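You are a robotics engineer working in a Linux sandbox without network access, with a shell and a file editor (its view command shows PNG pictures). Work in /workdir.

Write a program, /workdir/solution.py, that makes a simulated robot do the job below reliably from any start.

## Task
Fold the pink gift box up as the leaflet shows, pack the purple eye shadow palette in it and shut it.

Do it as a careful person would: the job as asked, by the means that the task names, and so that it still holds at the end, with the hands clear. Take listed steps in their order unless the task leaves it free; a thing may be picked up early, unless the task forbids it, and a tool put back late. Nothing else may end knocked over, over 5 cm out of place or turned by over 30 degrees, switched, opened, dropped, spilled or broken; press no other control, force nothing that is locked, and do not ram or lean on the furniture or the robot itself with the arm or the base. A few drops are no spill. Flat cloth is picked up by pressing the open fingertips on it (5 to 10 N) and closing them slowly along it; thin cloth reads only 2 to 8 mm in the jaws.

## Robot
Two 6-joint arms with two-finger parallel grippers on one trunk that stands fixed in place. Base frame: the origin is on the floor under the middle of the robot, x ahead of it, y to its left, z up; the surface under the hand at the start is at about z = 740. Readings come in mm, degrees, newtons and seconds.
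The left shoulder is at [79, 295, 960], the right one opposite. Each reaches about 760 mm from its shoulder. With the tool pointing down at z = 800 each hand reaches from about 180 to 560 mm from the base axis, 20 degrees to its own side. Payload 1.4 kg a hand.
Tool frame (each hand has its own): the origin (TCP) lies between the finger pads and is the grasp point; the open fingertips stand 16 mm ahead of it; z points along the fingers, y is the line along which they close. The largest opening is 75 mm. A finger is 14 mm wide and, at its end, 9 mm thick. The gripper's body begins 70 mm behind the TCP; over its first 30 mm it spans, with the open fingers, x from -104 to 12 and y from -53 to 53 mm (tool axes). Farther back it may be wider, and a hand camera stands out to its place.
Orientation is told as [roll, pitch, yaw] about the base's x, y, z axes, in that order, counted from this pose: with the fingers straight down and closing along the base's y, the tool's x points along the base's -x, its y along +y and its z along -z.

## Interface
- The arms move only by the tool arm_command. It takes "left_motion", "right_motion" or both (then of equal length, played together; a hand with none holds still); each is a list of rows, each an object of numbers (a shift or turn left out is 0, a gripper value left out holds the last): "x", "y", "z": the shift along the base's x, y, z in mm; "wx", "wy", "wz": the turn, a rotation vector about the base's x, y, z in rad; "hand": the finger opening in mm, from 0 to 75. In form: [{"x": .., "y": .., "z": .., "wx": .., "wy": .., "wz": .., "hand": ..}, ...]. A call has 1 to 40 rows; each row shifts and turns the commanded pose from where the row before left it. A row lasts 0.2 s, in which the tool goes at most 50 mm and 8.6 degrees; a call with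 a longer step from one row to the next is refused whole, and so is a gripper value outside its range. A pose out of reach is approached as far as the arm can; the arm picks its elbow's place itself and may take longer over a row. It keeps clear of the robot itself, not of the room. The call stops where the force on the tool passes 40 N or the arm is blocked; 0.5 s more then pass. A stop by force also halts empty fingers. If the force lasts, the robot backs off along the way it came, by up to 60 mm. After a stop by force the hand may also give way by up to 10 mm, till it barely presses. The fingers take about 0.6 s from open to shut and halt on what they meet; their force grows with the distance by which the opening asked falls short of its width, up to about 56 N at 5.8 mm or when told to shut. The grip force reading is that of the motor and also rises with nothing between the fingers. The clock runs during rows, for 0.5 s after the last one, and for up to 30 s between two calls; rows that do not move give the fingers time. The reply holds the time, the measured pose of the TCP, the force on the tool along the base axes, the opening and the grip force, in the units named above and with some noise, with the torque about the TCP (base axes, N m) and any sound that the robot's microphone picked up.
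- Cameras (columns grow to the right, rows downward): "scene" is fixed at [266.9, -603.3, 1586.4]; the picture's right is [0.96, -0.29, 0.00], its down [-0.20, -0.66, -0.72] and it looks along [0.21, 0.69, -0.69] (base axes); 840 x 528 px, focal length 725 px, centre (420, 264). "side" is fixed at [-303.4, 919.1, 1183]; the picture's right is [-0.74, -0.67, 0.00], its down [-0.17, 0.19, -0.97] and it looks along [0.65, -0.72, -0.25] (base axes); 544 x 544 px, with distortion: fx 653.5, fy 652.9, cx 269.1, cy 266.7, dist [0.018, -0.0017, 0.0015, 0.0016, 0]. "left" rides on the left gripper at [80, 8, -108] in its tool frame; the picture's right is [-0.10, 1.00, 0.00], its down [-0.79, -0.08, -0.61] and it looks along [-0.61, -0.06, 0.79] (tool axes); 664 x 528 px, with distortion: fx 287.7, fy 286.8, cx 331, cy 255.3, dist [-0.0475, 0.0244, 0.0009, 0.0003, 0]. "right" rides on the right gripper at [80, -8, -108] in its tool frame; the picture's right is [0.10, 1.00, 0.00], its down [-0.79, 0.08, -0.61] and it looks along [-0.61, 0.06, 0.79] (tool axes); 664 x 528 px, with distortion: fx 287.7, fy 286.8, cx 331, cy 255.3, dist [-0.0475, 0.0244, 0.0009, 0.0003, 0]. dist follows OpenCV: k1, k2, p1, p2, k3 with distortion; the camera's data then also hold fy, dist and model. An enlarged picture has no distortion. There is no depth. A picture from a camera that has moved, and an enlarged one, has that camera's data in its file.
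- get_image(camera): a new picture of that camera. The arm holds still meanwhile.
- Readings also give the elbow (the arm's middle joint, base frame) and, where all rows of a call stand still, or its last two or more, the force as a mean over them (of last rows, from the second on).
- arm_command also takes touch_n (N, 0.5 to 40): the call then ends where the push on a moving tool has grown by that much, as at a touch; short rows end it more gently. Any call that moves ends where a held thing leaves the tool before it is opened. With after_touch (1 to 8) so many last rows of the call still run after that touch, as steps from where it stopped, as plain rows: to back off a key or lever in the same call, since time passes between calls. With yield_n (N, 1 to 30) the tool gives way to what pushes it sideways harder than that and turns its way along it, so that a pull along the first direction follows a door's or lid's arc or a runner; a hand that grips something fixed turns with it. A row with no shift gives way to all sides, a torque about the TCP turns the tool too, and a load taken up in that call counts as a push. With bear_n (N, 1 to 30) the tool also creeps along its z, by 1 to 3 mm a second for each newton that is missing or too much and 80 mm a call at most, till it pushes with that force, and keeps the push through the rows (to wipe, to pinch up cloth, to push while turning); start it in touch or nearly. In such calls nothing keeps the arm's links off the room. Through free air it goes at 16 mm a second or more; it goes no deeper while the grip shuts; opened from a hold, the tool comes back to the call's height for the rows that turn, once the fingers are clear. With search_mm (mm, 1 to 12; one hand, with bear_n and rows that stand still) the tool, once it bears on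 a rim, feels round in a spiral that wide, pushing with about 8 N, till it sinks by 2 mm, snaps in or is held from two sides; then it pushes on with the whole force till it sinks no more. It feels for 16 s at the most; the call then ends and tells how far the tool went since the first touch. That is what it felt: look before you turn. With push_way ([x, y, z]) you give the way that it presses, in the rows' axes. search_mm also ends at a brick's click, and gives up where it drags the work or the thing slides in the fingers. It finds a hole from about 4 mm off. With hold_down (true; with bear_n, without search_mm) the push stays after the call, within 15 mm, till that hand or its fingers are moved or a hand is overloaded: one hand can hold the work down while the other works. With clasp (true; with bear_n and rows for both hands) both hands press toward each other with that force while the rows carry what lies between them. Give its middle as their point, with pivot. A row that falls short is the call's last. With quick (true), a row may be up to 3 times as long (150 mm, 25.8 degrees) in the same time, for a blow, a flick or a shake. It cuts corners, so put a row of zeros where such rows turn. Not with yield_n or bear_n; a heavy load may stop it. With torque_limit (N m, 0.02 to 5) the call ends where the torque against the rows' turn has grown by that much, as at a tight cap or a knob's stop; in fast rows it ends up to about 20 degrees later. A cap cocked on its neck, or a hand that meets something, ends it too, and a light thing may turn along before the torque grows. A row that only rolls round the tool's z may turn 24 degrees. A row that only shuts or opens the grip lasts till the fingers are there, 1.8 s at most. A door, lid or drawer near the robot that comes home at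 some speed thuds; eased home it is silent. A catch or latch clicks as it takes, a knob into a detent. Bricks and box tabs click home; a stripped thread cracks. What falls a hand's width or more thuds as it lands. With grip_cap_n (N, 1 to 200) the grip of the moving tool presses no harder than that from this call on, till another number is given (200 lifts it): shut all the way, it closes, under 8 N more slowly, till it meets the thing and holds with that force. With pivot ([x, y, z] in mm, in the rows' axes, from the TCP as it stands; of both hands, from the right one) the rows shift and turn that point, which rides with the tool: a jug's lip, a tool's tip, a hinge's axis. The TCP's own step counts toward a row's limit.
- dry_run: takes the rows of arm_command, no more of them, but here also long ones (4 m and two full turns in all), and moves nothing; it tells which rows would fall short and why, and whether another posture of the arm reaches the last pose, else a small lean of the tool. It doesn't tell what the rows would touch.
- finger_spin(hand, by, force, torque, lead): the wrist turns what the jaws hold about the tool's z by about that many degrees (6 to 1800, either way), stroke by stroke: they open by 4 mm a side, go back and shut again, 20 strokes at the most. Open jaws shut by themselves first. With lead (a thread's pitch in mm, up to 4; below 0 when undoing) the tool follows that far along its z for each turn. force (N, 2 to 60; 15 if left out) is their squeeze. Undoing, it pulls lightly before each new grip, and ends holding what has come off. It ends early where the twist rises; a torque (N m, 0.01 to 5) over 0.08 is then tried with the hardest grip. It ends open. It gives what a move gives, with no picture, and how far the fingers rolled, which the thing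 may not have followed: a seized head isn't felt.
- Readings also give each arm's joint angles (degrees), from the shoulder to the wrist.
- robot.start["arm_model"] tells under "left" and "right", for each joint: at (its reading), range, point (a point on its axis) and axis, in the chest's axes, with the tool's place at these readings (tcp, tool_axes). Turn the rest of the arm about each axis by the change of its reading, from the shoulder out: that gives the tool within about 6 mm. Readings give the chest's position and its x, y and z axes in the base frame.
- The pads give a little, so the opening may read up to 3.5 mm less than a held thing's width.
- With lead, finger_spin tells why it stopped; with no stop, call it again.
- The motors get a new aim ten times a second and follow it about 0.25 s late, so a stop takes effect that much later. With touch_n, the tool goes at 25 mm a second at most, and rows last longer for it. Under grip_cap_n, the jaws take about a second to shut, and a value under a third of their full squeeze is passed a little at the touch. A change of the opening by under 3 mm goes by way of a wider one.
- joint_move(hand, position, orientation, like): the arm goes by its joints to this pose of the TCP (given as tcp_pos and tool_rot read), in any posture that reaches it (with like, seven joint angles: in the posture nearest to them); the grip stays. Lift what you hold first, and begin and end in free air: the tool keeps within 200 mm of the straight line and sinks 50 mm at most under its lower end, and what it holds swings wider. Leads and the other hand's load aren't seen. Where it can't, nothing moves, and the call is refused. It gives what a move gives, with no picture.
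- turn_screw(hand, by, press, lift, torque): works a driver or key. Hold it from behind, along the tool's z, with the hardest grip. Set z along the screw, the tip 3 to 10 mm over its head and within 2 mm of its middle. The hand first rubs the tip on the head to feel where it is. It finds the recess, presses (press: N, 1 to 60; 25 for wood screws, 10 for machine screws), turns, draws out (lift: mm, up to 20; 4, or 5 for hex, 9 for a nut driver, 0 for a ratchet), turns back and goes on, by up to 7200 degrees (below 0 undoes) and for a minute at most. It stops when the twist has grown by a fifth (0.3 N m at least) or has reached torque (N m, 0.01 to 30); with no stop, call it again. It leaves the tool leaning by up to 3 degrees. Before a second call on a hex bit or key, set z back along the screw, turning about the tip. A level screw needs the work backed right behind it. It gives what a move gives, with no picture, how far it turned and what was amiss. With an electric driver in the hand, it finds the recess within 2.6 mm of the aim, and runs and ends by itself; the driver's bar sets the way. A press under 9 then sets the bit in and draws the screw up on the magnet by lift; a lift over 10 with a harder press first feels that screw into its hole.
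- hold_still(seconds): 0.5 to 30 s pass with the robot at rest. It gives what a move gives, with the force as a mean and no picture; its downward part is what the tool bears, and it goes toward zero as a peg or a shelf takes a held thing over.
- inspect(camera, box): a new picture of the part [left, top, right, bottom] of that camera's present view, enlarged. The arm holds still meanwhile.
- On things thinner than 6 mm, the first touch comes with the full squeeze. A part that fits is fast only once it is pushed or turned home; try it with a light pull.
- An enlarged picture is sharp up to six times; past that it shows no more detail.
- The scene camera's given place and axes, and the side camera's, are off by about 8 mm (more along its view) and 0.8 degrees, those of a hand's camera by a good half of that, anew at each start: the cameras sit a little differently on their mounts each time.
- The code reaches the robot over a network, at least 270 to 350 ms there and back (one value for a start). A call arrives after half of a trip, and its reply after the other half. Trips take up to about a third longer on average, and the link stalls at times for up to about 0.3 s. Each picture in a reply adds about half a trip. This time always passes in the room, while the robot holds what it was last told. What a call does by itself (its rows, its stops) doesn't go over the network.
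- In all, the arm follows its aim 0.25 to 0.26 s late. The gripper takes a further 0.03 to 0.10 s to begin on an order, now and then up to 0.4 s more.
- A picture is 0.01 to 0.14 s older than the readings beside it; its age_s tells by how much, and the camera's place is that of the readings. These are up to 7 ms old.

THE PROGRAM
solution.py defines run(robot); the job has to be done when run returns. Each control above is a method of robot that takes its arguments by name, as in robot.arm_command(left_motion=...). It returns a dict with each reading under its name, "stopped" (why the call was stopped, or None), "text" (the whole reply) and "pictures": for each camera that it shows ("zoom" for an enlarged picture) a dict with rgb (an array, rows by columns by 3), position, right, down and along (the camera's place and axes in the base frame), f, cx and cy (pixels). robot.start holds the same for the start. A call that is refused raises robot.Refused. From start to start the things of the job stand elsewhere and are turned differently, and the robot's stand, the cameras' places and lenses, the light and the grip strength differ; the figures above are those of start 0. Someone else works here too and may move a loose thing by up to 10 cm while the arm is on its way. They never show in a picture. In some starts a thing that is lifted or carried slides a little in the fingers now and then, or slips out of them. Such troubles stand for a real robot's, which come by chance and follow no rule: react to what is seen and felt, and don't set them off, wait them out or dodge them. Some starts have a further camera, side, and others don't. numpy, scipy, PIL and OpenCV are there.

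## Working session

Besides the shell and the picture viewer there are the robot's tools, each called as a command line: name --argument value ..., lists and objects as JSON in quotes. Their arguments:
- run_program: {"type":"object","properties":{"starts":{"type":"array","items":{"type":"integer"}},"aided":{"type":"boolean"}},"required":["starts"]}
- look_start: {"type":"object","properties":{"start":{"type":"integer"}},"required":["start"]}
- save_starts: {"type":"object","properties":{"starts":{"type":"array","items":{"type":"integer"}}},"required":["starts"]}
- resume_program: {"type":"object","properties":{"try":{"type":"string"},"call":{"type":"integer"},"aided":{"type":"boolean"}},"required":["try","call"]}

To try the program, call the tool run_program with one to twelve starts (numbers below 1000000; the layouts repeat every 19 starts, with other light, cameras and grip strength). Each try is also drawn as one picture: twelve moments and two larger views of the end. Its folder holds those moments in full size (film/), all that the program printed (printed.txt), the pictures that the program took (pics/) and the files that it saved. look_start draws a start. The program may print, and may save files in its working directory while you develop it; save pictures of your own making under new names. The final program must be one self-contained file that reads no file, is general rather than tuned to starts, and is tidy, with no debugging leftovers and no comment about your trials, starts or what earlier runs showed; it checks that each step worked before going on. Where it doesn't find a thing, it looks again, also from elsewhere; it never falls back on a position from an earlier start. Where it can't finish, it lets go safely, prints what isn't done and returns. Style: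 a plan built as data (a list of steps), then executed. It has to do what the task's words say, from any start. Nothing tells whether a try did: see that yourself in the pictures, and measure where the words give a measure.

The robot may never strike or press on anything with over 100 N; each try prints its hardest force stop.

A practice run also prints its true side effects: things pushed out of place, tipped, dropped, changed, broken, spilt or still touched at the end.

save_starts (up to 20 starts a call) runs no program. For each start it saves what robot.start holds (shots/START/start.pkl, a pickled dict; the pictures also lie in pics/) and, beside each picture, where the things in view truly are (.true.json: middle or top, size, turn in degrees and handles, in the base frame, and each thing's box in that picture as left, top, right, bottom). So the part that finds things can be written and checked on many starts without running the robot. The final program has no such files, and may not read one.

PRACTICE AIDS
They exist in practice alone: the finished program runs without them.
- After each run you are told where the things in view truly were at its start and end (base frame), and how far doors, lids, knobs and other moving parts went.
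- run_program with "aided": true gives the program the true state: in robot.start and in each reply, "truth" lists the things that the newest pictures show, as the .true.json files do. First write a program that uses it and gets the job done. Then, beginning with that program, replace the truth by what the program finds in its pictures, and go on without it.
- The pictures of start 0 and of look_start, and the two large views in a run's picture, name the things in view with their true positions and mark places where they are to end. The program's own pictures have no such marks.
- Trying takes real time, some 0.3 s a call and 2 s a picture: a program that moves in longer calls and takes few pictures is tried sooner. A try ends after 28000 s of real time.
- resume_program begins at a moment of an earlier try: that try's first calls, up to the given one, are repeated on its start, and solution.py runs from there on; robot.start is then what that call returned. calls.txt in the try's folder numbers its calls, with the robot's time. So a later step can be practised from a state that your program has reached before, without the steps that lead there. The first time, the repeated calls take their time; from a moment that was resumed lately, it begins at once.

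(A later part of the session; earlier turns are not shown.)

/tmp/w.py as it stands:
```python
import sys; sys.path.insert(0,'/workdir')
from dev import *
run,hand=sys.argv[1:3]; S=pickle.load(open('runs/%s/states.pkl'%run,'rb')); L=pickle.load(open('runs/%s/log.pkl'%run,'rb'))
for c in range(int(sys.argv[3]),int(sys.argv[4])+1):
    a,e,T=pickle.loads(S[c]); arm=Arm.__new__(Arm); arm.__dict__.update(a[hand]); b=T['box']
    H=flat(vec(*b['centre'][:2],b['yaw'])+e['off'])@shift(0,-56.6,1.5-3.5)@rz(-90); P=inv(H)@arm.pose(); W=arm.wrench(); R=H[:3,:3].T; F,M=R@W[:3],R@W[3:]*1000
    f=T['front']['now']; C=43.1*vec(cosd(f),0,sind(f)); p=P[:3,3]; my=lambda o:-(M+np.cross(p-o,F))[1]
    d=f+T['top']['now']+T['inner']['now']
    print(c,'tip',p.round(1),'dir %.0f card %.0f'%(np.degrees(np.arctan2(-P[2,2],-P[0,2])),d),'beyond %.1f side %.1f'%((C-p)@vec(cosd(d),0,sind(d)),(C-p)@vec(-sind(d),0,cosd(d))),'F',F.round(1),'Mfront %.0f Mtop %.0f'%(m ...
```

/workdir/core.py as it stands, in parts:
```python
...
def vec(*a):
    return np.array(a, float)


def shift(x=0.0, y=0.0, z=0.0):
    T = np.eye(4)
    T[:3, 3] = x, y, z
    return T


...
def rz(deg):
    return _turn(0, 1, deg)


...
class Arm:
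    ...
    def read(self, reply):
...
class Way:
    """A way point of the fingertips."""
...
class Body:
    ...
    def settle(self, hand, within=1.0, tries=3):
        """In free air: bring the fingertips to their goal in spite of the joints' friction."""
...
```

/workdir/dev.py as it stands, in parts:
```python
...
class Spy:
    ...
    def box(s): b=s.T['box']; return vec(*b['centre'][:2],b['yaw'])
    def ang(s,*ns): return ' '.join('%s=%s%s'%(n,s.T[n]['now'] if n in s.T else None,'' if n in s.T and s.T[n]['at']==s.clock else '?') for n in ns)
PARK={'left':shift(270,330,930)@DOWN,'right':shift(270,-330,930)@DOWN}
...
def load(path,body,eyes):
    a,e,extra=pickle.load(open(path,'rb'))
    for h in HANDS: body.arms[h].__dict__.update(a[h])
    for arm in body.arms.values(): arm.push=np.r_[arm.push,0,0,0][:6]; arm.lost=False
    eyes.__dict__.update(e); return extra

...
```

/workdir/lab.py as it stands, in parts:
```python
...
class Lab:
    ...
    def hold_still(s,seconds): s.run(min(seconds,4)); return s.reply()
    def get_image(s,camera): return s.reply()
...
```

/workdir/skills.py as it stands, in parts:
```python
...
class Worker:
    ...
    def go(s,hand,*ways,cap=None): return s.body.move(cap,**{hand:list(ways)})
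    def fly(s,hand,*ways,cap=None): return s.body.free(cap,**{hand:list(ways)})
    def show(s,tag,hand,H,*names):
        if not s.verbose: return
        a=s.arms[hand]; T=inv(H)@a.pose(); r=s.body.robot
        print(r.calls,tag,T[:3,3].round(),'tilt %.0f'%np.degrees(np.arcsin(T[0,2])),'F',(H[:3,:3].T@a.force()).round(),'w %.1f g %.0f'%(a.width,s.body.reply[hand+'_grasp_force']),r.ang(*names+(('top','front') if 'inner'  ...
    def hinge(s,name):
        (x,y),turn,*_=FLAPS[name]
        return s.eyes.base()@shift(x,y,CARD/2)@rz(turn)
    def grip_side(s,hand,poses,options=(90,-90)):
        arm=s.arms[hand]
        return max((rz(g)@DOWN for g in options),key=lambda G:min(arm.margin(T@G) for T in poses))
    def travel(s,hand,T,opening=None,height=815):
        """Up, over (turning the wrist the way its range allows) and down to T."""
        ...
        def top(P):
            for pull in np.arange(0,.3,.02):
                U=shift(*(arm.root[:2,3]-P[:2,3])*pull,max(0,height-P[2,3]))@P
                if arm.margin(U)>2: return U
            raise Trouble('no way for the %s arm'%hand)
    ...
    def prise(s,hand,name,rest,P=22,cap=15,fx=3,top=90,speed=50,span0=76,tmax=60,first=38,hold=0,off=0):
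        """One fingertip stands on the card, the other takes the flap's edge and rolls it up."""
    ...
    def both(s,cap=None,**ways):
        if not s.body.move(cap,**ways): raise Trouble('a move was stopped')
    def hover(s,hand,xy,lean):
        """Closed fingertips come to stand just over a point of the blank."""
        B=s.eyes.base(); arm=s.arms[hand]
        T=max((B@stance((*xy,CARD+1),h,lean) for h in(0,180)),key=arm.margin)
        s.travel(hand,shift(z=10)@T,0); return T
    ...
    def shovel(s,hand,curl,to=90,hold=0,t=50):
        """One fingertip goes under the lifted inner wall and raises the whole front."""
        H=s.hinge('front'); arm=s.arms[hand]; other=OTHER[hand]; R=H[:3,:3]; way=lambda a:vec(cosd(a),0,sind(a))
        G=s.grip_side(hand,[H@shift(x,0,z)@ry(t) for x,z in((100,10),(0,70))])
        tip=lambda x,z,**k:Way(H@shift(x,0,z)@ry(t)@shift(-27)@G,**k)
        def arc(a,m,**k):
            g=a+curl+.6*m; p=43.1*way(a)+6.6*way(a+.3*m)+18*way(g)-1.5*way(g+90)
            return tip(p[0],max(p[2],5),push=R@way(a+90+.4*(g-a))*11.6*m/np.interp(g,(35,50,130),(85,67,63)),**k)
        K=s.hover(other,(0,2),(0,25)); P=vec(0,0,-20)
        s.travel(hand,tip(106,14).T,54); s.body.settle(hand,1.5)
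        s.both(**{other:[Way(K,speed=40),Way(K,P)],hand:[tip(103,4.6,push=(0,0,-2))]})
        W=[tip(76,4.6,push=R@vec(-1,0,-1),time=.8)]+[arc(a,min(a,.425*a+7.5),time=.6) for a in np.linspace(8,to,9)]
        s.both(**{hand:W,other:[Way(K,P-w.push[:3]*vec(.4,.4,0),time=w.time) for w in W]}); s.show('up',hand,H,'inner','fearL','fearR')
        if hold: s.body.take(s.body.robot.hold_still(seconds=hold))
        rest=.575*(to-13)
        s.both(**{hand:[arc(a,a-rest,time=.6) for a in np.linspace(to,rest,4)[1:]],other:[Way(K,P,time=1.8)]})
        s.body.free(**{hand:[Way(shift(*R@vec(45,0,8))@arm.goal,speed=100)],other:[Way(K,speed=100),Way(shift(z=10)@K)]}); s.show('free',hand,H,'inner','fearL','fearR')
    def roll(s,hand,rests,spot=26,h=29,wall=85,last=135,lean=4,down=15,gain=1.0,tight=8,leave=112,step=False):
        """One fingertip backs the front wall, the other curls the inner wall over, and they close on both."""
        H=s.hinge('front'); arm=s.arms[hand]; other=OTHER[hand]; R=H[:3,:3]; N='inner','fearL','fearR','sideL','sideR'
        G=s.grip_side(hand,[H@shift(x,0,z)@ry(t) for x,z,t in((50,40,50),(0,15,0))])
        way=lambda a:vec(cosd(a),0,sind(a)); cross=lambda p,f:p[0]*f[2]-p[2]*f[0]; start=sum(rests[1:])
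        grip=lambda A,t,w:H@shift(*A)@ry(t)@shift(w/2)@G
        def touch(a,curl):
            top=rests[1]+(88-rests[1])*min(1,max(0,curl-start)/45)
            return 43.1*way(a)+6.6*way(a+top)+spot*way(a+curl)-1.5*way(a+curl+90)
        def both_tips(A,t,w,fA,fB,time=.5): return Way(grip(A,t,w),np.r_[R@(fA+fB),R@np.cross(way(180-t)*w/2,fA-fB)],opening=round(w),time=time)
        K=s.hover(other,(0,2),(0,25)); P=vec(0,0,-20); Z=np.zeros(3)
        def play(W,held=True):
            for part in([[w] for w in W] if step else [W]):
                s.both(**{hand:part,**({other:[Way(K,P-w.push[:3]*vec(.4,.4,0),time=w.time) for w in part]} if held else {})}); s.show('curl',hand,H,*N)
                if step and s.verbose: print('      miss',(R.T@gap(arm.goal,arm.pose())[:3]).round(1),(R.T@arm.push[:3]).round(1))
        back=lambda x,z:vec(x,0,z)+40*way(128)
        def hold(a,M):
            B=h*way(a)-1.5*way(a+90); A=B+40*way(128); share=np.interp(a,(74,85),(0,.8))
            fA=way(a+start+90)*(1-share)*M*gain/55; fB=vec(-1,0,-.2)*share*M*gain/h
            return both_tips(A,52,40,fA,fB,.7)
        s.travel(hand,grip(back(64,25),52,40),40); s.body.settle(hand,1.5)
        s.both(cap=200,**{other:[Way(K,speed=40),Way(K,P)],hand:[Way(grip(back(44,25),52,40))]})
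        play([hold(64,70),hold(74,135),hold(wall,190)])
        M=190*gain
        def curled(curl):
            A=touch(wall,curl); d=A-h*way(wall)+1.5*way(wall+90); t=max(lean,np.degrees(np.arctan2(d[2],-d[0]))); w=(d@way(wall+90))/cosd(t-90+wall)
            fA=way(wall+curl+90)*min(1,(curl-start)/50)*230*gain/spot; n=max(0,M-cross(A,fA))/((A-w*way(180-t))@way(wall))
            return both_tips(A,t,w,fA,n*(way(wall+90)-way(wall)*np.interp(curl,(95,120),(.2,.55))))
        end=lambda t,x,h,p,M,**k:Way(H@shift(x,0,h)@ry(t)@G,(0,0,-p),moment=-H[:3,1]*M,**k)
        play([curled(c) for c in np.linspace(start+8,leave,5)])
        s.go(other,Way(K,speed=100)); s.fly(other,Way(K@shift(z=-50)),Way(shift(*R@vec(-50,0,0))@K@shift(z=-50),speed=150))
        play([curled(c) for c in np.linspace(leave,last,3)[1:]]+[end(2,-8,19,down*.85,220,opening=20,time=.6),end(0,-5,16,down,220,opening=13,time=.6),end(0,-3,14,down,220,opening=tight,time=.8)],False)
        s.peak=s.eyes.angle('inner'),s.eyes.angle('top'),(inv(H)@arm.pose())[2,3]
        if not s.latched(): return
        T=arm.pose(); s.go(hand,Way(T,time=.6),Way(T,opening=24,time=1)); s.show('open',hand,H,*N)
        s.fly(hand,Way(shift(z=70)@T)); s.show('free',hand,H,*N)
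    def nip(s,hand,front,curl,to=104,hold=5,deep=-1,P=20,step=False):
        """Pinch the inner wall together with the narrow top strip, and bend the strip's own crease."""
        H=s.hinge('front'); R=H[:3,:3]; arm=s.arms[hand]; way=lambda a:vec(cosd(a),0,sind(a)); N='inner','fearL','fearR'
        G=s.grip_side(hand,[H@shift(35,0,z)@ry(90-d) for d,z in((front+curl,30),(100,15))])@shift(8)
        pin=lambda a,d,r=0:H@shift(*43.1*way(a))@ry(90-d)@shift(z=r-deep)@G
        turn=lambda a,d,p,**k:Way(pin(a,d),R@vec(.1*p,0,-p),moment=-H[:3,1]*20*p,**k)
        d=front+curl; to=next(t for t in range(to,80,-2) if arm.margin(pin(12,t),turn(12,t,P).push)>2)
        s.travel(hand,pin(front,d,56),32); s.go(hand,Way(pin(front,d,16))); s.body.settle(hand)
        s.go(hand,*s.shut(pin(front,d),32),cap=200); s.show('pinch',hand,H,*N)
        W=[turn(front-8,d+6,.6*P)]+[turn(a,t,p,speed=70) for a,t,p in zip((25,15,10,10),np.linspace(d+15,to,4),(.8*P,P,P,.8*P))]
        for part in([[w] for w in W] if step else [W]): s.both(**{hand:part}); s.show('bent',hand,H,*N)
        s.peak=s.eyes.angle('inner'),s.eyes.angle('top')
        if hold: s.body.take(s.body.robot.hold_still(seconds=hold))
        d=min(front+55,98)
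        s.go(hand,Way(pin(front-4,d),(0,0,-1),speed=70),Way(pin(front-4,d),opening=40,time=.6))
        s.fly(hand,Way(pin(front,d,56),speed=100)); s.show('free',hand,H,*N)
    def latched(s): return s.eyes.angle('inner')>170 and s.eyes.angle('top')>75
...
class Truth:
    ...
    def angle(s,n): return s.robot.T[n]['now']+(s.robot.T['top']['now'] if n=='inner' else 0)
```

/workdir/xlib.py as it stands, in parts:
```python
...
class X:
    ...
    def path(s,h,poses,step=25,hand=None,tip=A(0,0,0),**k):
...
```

```bash
cd /workdir; python3 - <<'E'
s=open('skills.py').read()
s=s.replace("""        K=s.hover(other,(0,2),(0,25)); P=vec(0,0,-20); Z=np.zeros(3)
""","""        P=vec(0,0,-20)
""")
s=s.replace("""        s.travel(hand,grip(back(64,25),52,40),40); s.body.settle(hand,1.5)
        s.both(cap=200,**{other:[Way(K,speed=40),Way(K,P)],hand:[Way(grip(back(44,25),52,40))]})
        play([hold(64,70),""","""        s.travel(hand,grip(back(72,25),52,40),40); s.body.settle(hand,1.5)
        K=s.hover(other,(0,2),(0,25)); s.both(cap=200,**{other:[Way(K,speed=40),Way(K,P)]})
        play([Way(grip(back(44,24),52,40),time=.8),hold(64,70),""")
s=s.replace("        if not s.latched(): return\n","")
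open('skills.py','w').write(s)
E
```

```text
(no output)
```

resume_program --try "032_start7" --call 158 --aided true

```text
start 7: the program ran to its end; ended at 595 s after 52 calls; force stops 0; side effects: none; picture: runs/037_start7/film.png
truly, at the start (base frame, mm): pink gift box middle [373.0, 186.0, 741.0], turned -96.0 degrees; purple eye shadow palette middle [352.0, -36.0, 749.0], turned 166.0 degrees; pink gift box inside top [374.0, 186.0, 743.0], turned -96.0 degrees; pink gift box right front ear middle [283.0, 97.0, 741.0], turned to -0.0 degrees (shut 90.0, open 0.0); pink gift box right side middle [363.0, 88.0, 741.0], turned to -0.0 degrees (shut 90.0, open 0.0); pink gift box left front ear middle [303.0, 292.0, 741.0], turned to -0.0 degrees (shut 90.0, open 0.0); pink gift box front wall middle [295.0, 194.0, 741.0], turned to -0.0 degrees (shut 90.0, open 0.0); pink gift box wall top middle [270.0, 197.0, 741.0], turned to -0.0 degrees (shut 90.0, open 0.0); pink gift box left side middle [383.0, 284.0, 741.0], turned to -0.0 degrees (shut 90.0, open 0.0); pink gift box inner wall middle [246.0, 199.0, 741.0], turned to 0.0 degrees (shut 90.0, open 0.0); pink gift box right back ear middle [440.0, 81.0, 741.0], turned to 0.0 degrees (shut 90.0, open 0.0); pink gift box left back ear middle [460.0, 275.0, 741.0], turned to 0.0 degrees (shut 90.0, open 0.0); pink gift box back wall middle [451.0, 178.0, 741.0], turned to -0.0 degrees (shut 90.0, open 0.0); pink gift box right lid wing middle [517.0, 83.0, 741.0], turned to 0.0 degrees (shut 90.0, open 0.0); pink gift box left lid wing middle [535.0, 257.0, 741.0], turned to 0.0 degrees (shut 90.0, open 0.0); folded lilac t-shirt middle [369.0, -284.0, 769.0], turned -89.0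 degrees
truly, at the end (base frame, mm): pink gift box middle [372.0, 88.0, 741.0], turned -13.0 degrees; purple eye shadow palette middle [511.0, -93.0, 756.0], turned 127.0 degrees; pink gift box inside top [373.0, 90.0, 743.0], turned -13.0 degrees; pink gift box inner wall middle [361.0, 41.0, 766.0], turned to 104.8 degrees (shut 90.0, open 0.0); pink gift box front wall middle [359.0, 33.0, 763.0], turned to 89.4 degrees (shut 90.0, open 0.0); pink gift box wall top middle [360.0, 36.0, 786.0], turned to 71.0 degrees (shut 90.0, open 0.0); pink gift box left front ear middle [312.0, 47.0, 763.0], turned to 89.5 degrees (shut 90.0, open 0.0); pink gift box right front ear middle [408.0, 25.0, 763.0], turned to 89.5 degrees (shut 90.0, open 0.0); pink gift box back wall middle [390.0, 164.0, 742.0], turned to 0.1 degrees (shut 90.0, open 0.0); pink gift box left back ear middle [334.0, 158.0, 763.0], turned to 75.7 degrees (shut 90.0, open 0.0); pink gift box right back ear middle [437.0, 134.0, 763.0], turned to 75.9 degrees (shut 90.0, open 0.0); pink gift box left side middle [298.0, 105.0, 763.0], turned to 89.8 degrees (shut 90.0, open 0.0); pink gift box lid middle [406.0, 236.0, 742.0], turned to 0.1 degrees (shut 90.0, open 0.0); pink gift box right side middle [447.0, 71.0, 763.0], turned to 89.9 degrees (shut 90.0, open 0.0); pink gift box left lid wing middle [321.0, 258.0, 742.0], turned to 0.1 degrees (shut 90.0, open 0.0); pink gift box right lid wing middle [492.0, 218.0, 742.0], turned to 0.2 degrees (shut 90.0, open 0.0)
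truly, parts that move: pink gift box right front ear turns from 90 (shut) to 0 (open) degrees: -0 at the start, -0 to 106.3 on the way, 89.5 at the end; pink gift box right side turns from 90 (shut) to 0 (open) degrees: -0 at the start, -0 to 90 on the way, 89.9 at the end; pink gift box left front ear turns from 90 (shut) to 0 (open) degrees: -0 at the start, -0 to 102.7 on the way, 89.5 at the end; pink gift box front wall turns from 90 (shut) to 0 (open) degrees: -0 at the start, -1.5 to 90.2 on the way, 89.4 at the end; pink gift box wall top turns from 90 (shut) to 0 (open) degrees: -0 at the start, -0 to 97.7 on the way, 71 at the end; pink gift box left side turns from 90 (shut) to 0 (open) degrees: -0 at the start, -0 to 90 on the way, 89.8 at the end; pink gift box inner wall turns from 90 (shut) to 0 (open) degrees: 0 at the start, 0 to 104.8 on the way, 104.8 at the end; pink gift box right back ear turns from 90 (shut) to 0 (open) degrees: 0 at the start, 0 to 76.7 on the way, 75.9 at the end
tilt 2 F [  4.  -0. -17.] w 2.2 g 51 inner=6.7 fL=76.4 fR=67.2 top=86.3 front=29.9 [355.  73. -13.]
187 bent [ 60. -12.   3.] tilt 10 F [  4.  -0. -18.] w 2.2 g 51 inner=6.7 fL=76.4 fR=66.6 top=93.8 front=29.9 [355.  73. -13.]
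188 bent [ 62. -12.   7.] tilt 18 F [  2.   0. -13.] w 2.1 g 51 inner=6.7 fL=76.4 fR=67.5 top=96.1 front=29.9 [355.  75. -13.]
191 free [21. -7. 89.] tilt 8 F [-0. -0.  0.] w 40.0 g 0 inner=6.2 fL=76.4 fR=69.3 top=55.8 front=36.3 [364.  95. -13.]
NIPPED 192
197 curl [29. -0. 44.] tilt -53 F [ 0.  0. -1.] w 40.0 g 1 inner=9.4 fL=76.9 fR=73.0 sL=79.3 sR=74.7 top=61.0 front=46.5 
      miss [-2.2 -0.2  4.6] [0. 0. 0.]
198 curl [ 0. -2. 43.] tilt -53 F [-1.  0. -2.] w 40.0 g 0 inner=10.2 fL=84.0 fR=86.9 sL=77.6 sR=74.2 top=67.3 front=70.4 
      miss [-1.3 -1.7  2.2] [-1.  -0.  -0.7]
199 curl [-3. -2. 42.] tilt -52 F [-1.  0. -2.] w 40.0 g 0 inner=10.3 fL=87.4 fR=91.6 sL=77.6 sR=74.3 top=67.3 front=73.6 
      miss [ 0.4 -2.2 -0.8] [-1.7  0.  -1.8]
200 curl [-11.  -2.  45.] tilt -52 F [-5.  0. -1.] w 40.6 g 1 inner=9.9 fL=94.3 fR=97.7 sL=77.6 sR=74.8 top=56.3 front=83.8 
      miss [-2.4 -2.3  1. ] [-5.6 -0.  -1.6]
201 curl [-14.  -2.  45.] tilt -47 F [-3.  0. -1.] w 40.2 g 1 inner=9.8 fL=101.0 fR=104.4 sL=78.4 sR=75.8 top=55.1 front=88.9 
      miss [-4.  -2.5  1.3] [-4.9 -0.  -1.8]
202 curl [-16.  -2.  42.] tilt -40 F [-1.  0. -2.] w 40.1 g 0 inner=11.5 fL=102.7 fR=106.3 sL=81.6 sR=80.2 top=62.0 front=90.2 
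      miss [-4.8 -2.   1. ] [-2.9 -0.  -3.4]
203 curl [-12.  -1.  34.] tilt -30 F [-0.  0. -4.] w 40.6 g 1 inner=15.9 fL=89.0 fR=89.0 sL=87.8 sR=87.8 top=85.5 front=83.9 
      miss [ 0.3 -1.2 -4.1] [-1.3  0.  -5.2]
204 curl [-12.   1.  32.] tilt -23 F [ 1. -0. -6.] w 36.8 g 2 inner=21.6 fL=89.3 fR=89.3 sL=89.8 sR=89.8 top=92.4 front=85.1 
      miss [ 0.2  0.5 -4. ] [-0.1  0.  -7.1]
205 curl [-11.  -1.  28.] tilt -15 F [ 2. -0. -8.] w 33.0 g 2 inner=38.0 fL=89.3 fR=89.3 sL=89.8 sR=89.8 top=90.0 front=86.2 
      miss [ 0.8 -0.6 -5.1] [ 0.8  0.  -9.1]
208 curl [-2. -1. 11.] tilt -5 F [ 1. -0. -3.] w 32.9 g 1 inner=46.8 fL=89.5 fR=89.5 sL=90.0 sR=90.0 top=97.7 front=88.1 
      miss [  9.1  -1.5 -19.7] [-0.2 -0.  -9.7]
209 curl [-1. -1.  2.] tilt -2 F [-0. -0. -3.] w 31.0 g 2 inner=52.2 fL=89.5 fR=89.5 sL=89.9 sR=89.9 top=96.0 front=88.3 
      miss [  8.9  -0.9 -25. ] [ -1.8   0.  -10.1]
   NOTE 210 ['stopped in row 3 (right hand): the held thing left the tool; the commanded pose is now the measured one']
TROUBLE a move was stopped
```

```bash
cd /workdir; python3 - <<'E'
import sys; sys.path.insert(0,'/workdir')
from dev import *
run='037_start7'; S=pickle.load(open('runs/%s/states.pkl'%run,'rb')); L=pickle.load(open('runs/%s/log.pkl'%run,'rb'))
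print(L[210][1]['text'])
a,e,T=pickle.loads(S[210]); print({n:T[n] for n in('front','top','inner','box')})
E
python3 /tmp/w.py 037_start7 right 208 210; tail -3 runs/037_start7/calls.txt | cut -c1-300
```

```text
clock: 594.4
left_tcp_pos: [384.0, 170.7, 806.1]
left_tool_rot: [-26.5, -3.3, -10.6]
left_ft_force: [0.5, -0.2, 0.7]
left_moment: [-0.01, 0.0, 0.0]
left_grip_width: 0.0
left_grasp_force: 39.2
left_joint angles: [9.6, 34.3, 0.0, 105.1, 37.7, 63.5, -1.1]
left_elbow: [225.0, 272.3, 1177.4]
right_tcp_pos: [352.8, 40.0, 762.3]
right_tool_rot: [-0.5, -0.4, -11.5]
right_ft_force: [2.1, 1.6, -0.5]
right_moment: [0.05, 0.03, -0.03]
right_grip_width: 20.1
right_grasp_force: 0.1
right_joint angles: [44.8, 57.0, 0.0, 70.3, 52.9, 90.7, 56.4]
right_elbow: [231.0, -131.1, 1103.4]
right joints allow a turn about the tool's z of: [60.0, -40.0]
chest position: [0.0, 0.0, 960.0]
chest axes: [[1.0, 0.0, 0.0], [0.0, 1.0, 0.0], [0.0, 0.0, 1.0]]
stopped in row 3 (right hand): the held thing left the tool; the commanded pose is now the measured one
{'front': {'name': 'pink gift box front wall', 'centre': [359.0, 33.0, 763.0], 'moves': 'turns', 'axis': [-0.97, 0.22, 0.0], 'pivot': [359.0, 33.0, 742.0], 'now': 89.4, 'shut_open': [90.0, 0.0], 'at': 594.4}, 'top': {'name': 'pink gift box wall top', 'centre': [360.0, 36.0, 786.0], 'moves': 'turns', 'axis': [-0.97, 0.22, 0.0], 'pivot': [359.0, 33.0, 784.0], 'now': 71.0, 'shut_open': [90.0, 0.0], 'at': 594.4}, 'inner': {'name': 'pink gift box inner wall', 'centre': [361.0, 41.0, 766.0], 'handles': [[361.0, 42.0, 753.0]], 'moves': 'turns', 'axis': [-0.97, 0.22, 0.0], 'pivot': [361.0, 39.0, 787.0], 'now': 104.8, 'shut_open': [90.0, 0.0], 'at': 594.4}, 'box': {'name': 'pink gift box', 'centre': [372.0, 88.0, 741.0], 'size': [153.0, 113.0, 3.0],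 'yaw': -13.0, 'tilt': 0, 'foot_top_z': [740.0, 743.0], 'at': 594.4}}
208 tip [-14.3  -7.8  11. ] dir 85 card 233 beyond -35.1 side -7.0 F [-11.6   8.1  -3.9] Mfront 3411643 Mtop 3411149 [88.1, 97.7, 46.8] z 741.0 [-1.8, -1.1, 3.7]
209 tip [-15.7  -9.1   2.3] dir 88 card 236 beyond -43.4 side -8.4 F [-3.9  1.6 -2.7] Mfront 920187 Mtop 920021 [88.3, 96.0, 52.2] z 741.0 [-5.2, -5.7, 3.0]
210 tip [-9.  -8.1  4.9] dir 88 card 265 beyond -38.9 side 6.2 F [0. 0. 0.] Mfront -0 Mtop -0 [89.4, 71.0, 104.8] z 741.0 [2.1, 1.6, -0.5]
208 590.9 s arm_command
209 593.0 s arm_command
210 594.4 s arm_command
```

View /workdir/runs/037_start7/film.png

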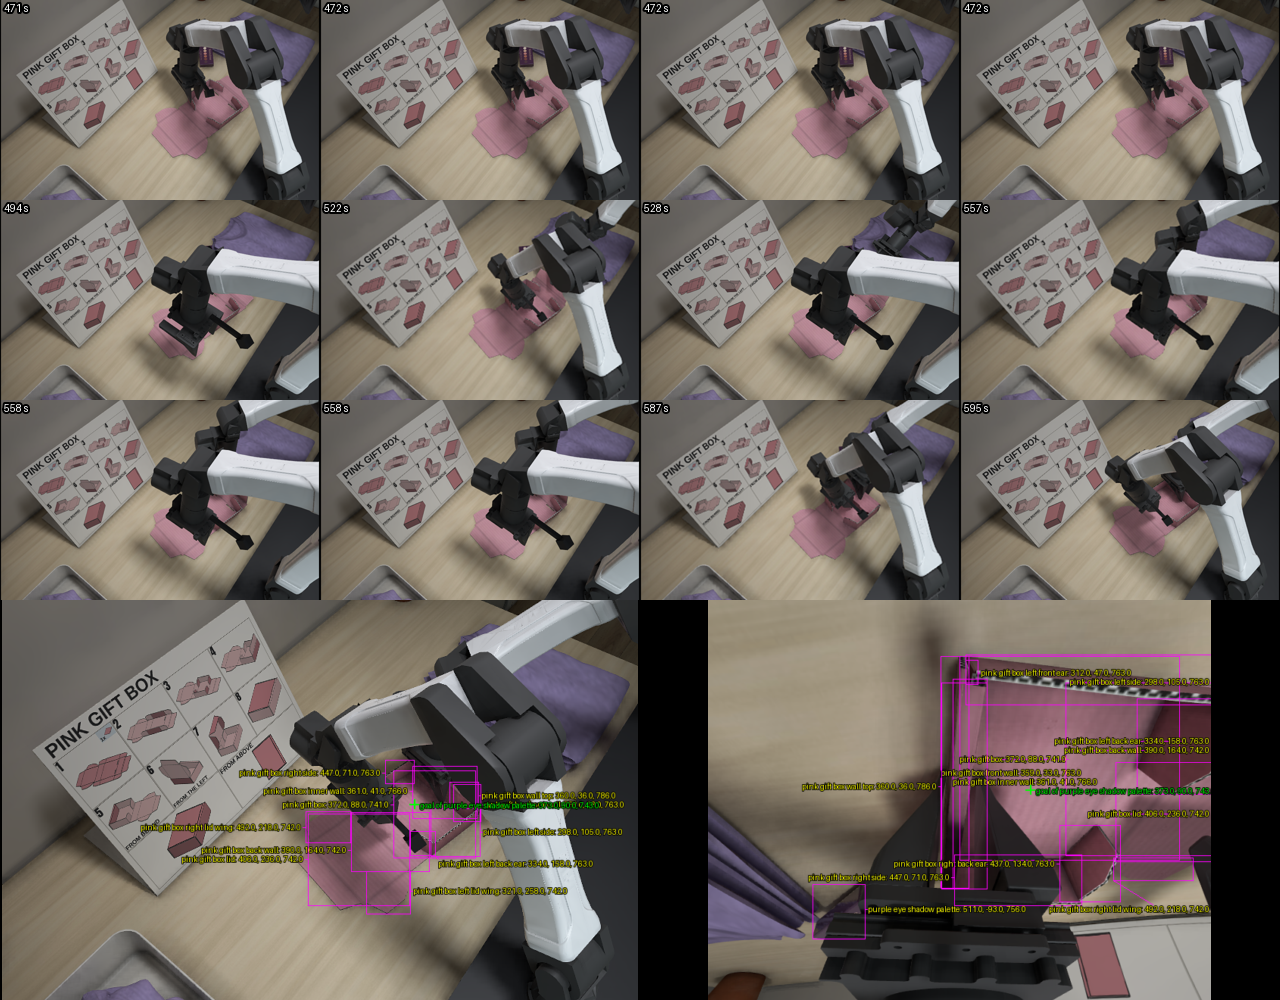

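```bash
cd /workdir; python3 - <<'E'
s=open('skills.py').read()
a=s.index("        play([curled(c) for c in np.linspace(leave,last,3)"); b=s.index("    def nip(s")
s=s[:a]+'''        play([curled(c) for c in np.linspace(leave,last,3)[1:]]+[end(0,-12,8,5,100,opening=30,time=.8)],False)
        s.clinch(hand,H,G)
    def clinch(s,hand,H,G,widths=(20,13,9,13,9,13)):
        arm=s.arms[hand]; N='inner','sideL'
        for w in widths:
            s.go(hand,Way(H@shift(1.5-max(w,9.6)/2,0,6)@G,opening=w,time=.8)); s.show('clinch',hand,H,*N)
        s.go(hand,Way(arm.goal,opening=24,time=1)); s.fly(hand,Way(shift(z=70)@arm.goal)); s.show('free',hand,H,*N)
'''+s[b:]
open('skills.py','w').write(s)
E
cat > solution.py <<'E'
import sys; sys.path.insert(0,'/workdir')
from dev import *
@session
def run(robot,body,eyes):
  tr=Truth(robot,eyes.off,-3.5); w=Worker(body,tr)
  park=lambda h:w.travel(h,PARK[h]); see=lambda:robot.get_image(camera='scene')
  see(); A=lambda:[max(0,robot.T[n]['now']) for n in('front','top','inner')]
  w.verbose=0
  for _ in range(3):
    w.prise('left','inner',max(0,tr.angle('inner')),span0=73,tmax=27,first=48,top=52,speed=30); park('left'); see()
    if tr.angle('inner')>11: break
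  w.shovel('right',tr.angle('inner'),to=72,hold=5); park('left'); see(); print('SHOVELLED',robot.calls,A())
  w.nip('right',A()[0],A()[1]+A()[2]); see(); print('NIPPED',robot.calls,A()); w.verbose=1
  if A()[1]>35: w.roll('right',A())
  park('left'); robot.get_image(camera='right'); robot.hold_still(seconds=15); print('ROLLED',robot.calls,A())
  if A()[2]>60:
    H=w.hinge('front'); G=w.grip_side('right',[H@shift(0,0,45)]); top=lambda y,z:H@shift(-5,y,z)@G
    for y in(0,):
      w.travel('right',top(y,60),0); body.settle('right')
      for P in(8,16,23):
        w.go('right',Way(top(y,45),(0,0,-P))); w.show('press',  'right',H,'inner')
      w.go('right',Way(top(y,45))); w.fly('right',Way(top(y,80))); w.show('free','right',H,'inner')
    w.travel('right',H@shift(-45,40,70)@G); robot.get_image(camera='right'); w.travel('right',H@shift(-30,80,60)@rz(30)@G); robot.get_image(camera='right')
  park('right'); see(); print(robot.calls,robot.box(),robot.ang('front','top','inner','sideL','sideR','fearL','fearR'))
E
```

```text
(no output)
```

resume_program --try "032_start7" --call 158 --aided true

```text
start 7: the program ran to its end; ended at 635 s after 63 calls; force stops 0; side effects: none; picture: runs/038_start7/film.png
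truly, at the start (base frame, mm): pink gift box middle [373.0, 186.0, 741.0], turned -96.0 degrees; purple eye shadow palette middle [352.0, -36.0, 749.0], turned 166.0 degrees; pink gift box inside top [374.0, 186.0, 743.0], turned -96.0 degrees; pink gift box right front ear middle [283.0, 97.0, 741.0], turned to -0.0 degrees (shut 90.0, open 0.0); pink gift box right side middle [363.0, 88.0, 741.0], turned to -0.0 degrees (shut 90.0, open 0.0); pink gift box left front ear middle [303.0, 292.0, 741.0], turned to -0.0 degrees (shut 90.0, open 0.0); pink gift box front wall middle [295.0, 194.0, 741.0], turned to -0.0 degrees (shut 90.0, open 0.0); pink gift box wall top middle [270.0, 197.0, 741.0], turned to -0.0 degrees (shut 90.0, open 0.0); pink gift box left side middle [383.0, 284.0, 741.0], turned to -0.0 degrees (shut 90.0, open 0.0); pink gift box inner wall middle [246.0, 199.0, 741.0], turned to 0.0 degrees (shut 90.0, open 0.0); pink gift box right back ear middle [440.0, 81.0, 741.0], turned to 0.0 degrees (shut 90.0, open 0.0); pink gift box left back ear middle [460.0, 275.0, 741.0], turned to 0.0 degrees (shut 90.0, open 0.0); pink gift box back wall middle [451.0, 178.0, 741.0], turned to -0.0 degrees (shut 90.0, open 0.0); pink gift box right lid wing middle [517.0, 83.0, 741.0], turned to 0.0 degrees (shut 90.0, open 0.0); pink gift box left lid wing middle [535.0, 257.0, 741.0], turned to 0.0 degrees (shut 90.0, open 0.0); folded lilac t-shirt middle [369.0, -284.0, 769.0], turned -89.0 degrees
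truly, at the end (base frame, mm): pink gift box middle [369.0, 94.0, 742.0], turned -13.0 degrees; purple eye shadow palette middle [511.0, -93.0, 756.0], turned 127.0 degrees; pink gift box inside top [370.0, 95.0, 743.0], turned -13.0 degrees; pink gift box wall top middle [358.0, 41.0, 785.0], turned to 85.1 degrees (shut 90.0, open 0.0); pink gift box inner wall middle [358.0, 45.0, 764.0], turned to 93.9 degrees (shut 90.0, open 0.0); pink gift box front wall middle [357.0, 38.0, 763.0], turned to 89.3 degrees (shut 90.0, open 0.0); pink gift box left front ear middle [309.0, 53.0, 763.0], turned to 89.5 degrees (shut 90.0, open 0.0); pink gift box right front ear middle [406.0, 30.0, 763.0], turned to 89.5 degrees (shut 90.0, open 0.0); pink gift box left side middle [295.0, 111.0, 763.0], turned to 89.5 degrees (shut 90.0, open 0.0); pink gift box right side middle [444.0, 76.0, 763.0], turned to 89.6 degrees (shut 90.0, open 0.0); pink gift box left back ear middle [331.0, 163.0, 763.0], turned to 75.7 degrees (shut 90.0, open 0.0); pink gift box right back ear middle [434.0, 139.0, 763.0], turned to 75.9 degrees (shut 90.0, open 0.0); pink gift box back wall middle [387.0, 170.0, 742.0], turned to -0.0 degrees (shut 90.0, open 0.0); pink gift box left lid wing middle [318.0, 263.0, 742.0], turned to 0.1 degrees (shut 90.0, open 0.0); pink gift box lid middle [403.0, 241.0, 742.0], turned to 0.1 degrees (shut 90.0, open 0.0); pink gift box right lid wing middle [489.0, 224.0, 742.0], turned to 0.3 degrees (shut 90.0, open 0.0)
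truly, parts that move: pink gift box right front ear turns from 90 (shut) to 0 (open) degrees: -0 at the start, -0 to 101.8 on the way, 89.5 at the end; pink gift box right side turns from 90 (shut) to 0 (open) degrees: -0 at the start, -0 to 90.8 on the way, 89.6 at the end; pink gift box left front ear turns from 90 (shut) to 0 (open) degrees: -0 at the start, -0 to 94.5 on the way, 89.5 at the end; pink gift box front wall turns from 90 (shut) to 0 (open) degrees: -0 at the start, -1.5 to 90.6 on the way, 89.3 at the end; pink gift box wall top turns from 90 (shut) to 0 (open) degrees: -0 at the start, -0 to 96.7 on the way, 85.1 at the end; pink gift box left side turns from 90 (shut) to 0 (open) degrees: -0 at the start, -0 to 90 on the way, 89.5 at the end; pink gift box inner wall turns from 90 (shut) to 0 (open) degrees: 0 at the start, 0 to 107.6 on the way, 93.9 at the end; pink gift box right back ear turns from 90 (shut) to 0 (open) degrees: 0 at the start, 0 to 76.7 on the way, 75.9 at the end
SHOVELLED 179 [48.1, 3.6, 12.1]
NIPPED 190 [36.3, 52.1, 8.2]
197 curl [-10.  -2.  45.] tilt -52 F [-4.  0. -0.] w 40.5 g 1 inner=12.7 fL=94.5 fR=98.4 sL=77.6 sR=74.3 top=53.0 front=84.8 
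198 curl [-10.  -1.  30.] tilt -15 F [ 2. -0. -7.] w 33.0 g 3 inner=34.6 fL=89.3 fR=89.2 sL=89.6 sR=89.5 top=88.5 front=85.2 
201 curl [-6. -1.  4.] tilt 1 F [ 0. -0. -4.] w 28.4 g 5 inner=56.0 fL=90.0 fR=90.0 sL=90.0 sR=90.0 top=96.7 front=90.6 
202 clinch [-10.  -1.   7.] tilt -0 F [0. 0. 1.] w 21.0 g 8 inner=75.9 sL=89.7 top=87.0 front=88.4 [368.  89. -13.]
   NOTE 203 ['stopped in row 3 (right hand): the held thing left the tool; the commanded pose is now the measured one']
203 clinch [-7.  0.  9.] tilt -0 F [0. 0. 0.] w 13.1 g 0 inner=107.6 sL=89.6 top=70.3 front=89.6 [369.  94. -13.]
204 clinch [-8.  1.  9.] tilt -1 F [ 0.  0. -0.] w 9.3 g 5 inner=102.6 sL=89.6 top=77.4 front=89.6 [369.  94. -13.]
205 clinch [-9.  1.  9.] tilt -0 F [ 0. -0. -1.] w 13.5 g 0 inner=100.3 sL=89.6 top=78.5 front=89.4 [369.  93. -13.]
   NOTE 206 ['stopped in row 3 (right hand): the held thing left the tool; the commanded pose is now the measured one']
206 clinch [-8.  0.  8.] tilt -0 F [0. 0. 0.] w 12.7 g 0 inner=99.4 sL=89.5 top=79.5 front=89.4 [369.  93. -13.]
   NOTE 207 ['heard: click, click']
207 clinch [-7.  1.  7.] tilt -0 F [ 0. -0. -1.] w 12.8 g 0 inner=98.4 sL=89.5 top=80.5 front=89.4 [369.  93. -13.]
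209 free [-4.  0. 77.] tilt 0 F [0. 0. 1.] w 23.8 g 0 inner=98.4 sL=89.5 top=80.5 front=89.4 [369.  93. -13.]
ROLLED 212 [89.4, 80.5, 98.4]
217 press [-1. -1. 46.] tilt 1 F [ 0.  0. -9.] w 0.0 g 39 inner=98.4 top=80.6 front=89.5 [369.  93. -13.]
218 press [-3. -1. 47.] tilt 1 F [  0.   0. -18.] w 0.0 g 40 inner=98.1 top=80.8 front=89.5 [369.  93. -13.]
219 press [-4. -1. 47.] tilt 1 F [  1.   0. -25.] w 0.0 g 39 inner=94.0 top=85.0 front=90.0 [369.  93. -13.]
221 free [-4.  2. 79.] tilt -0 F [-0. -0.  1.] w 0.0 g 39 inner=93.9 top=85.1 front=89.3 [369.  94. -13.]
TROUBLE the right arm cannot reach [400.  80. 808.]
```

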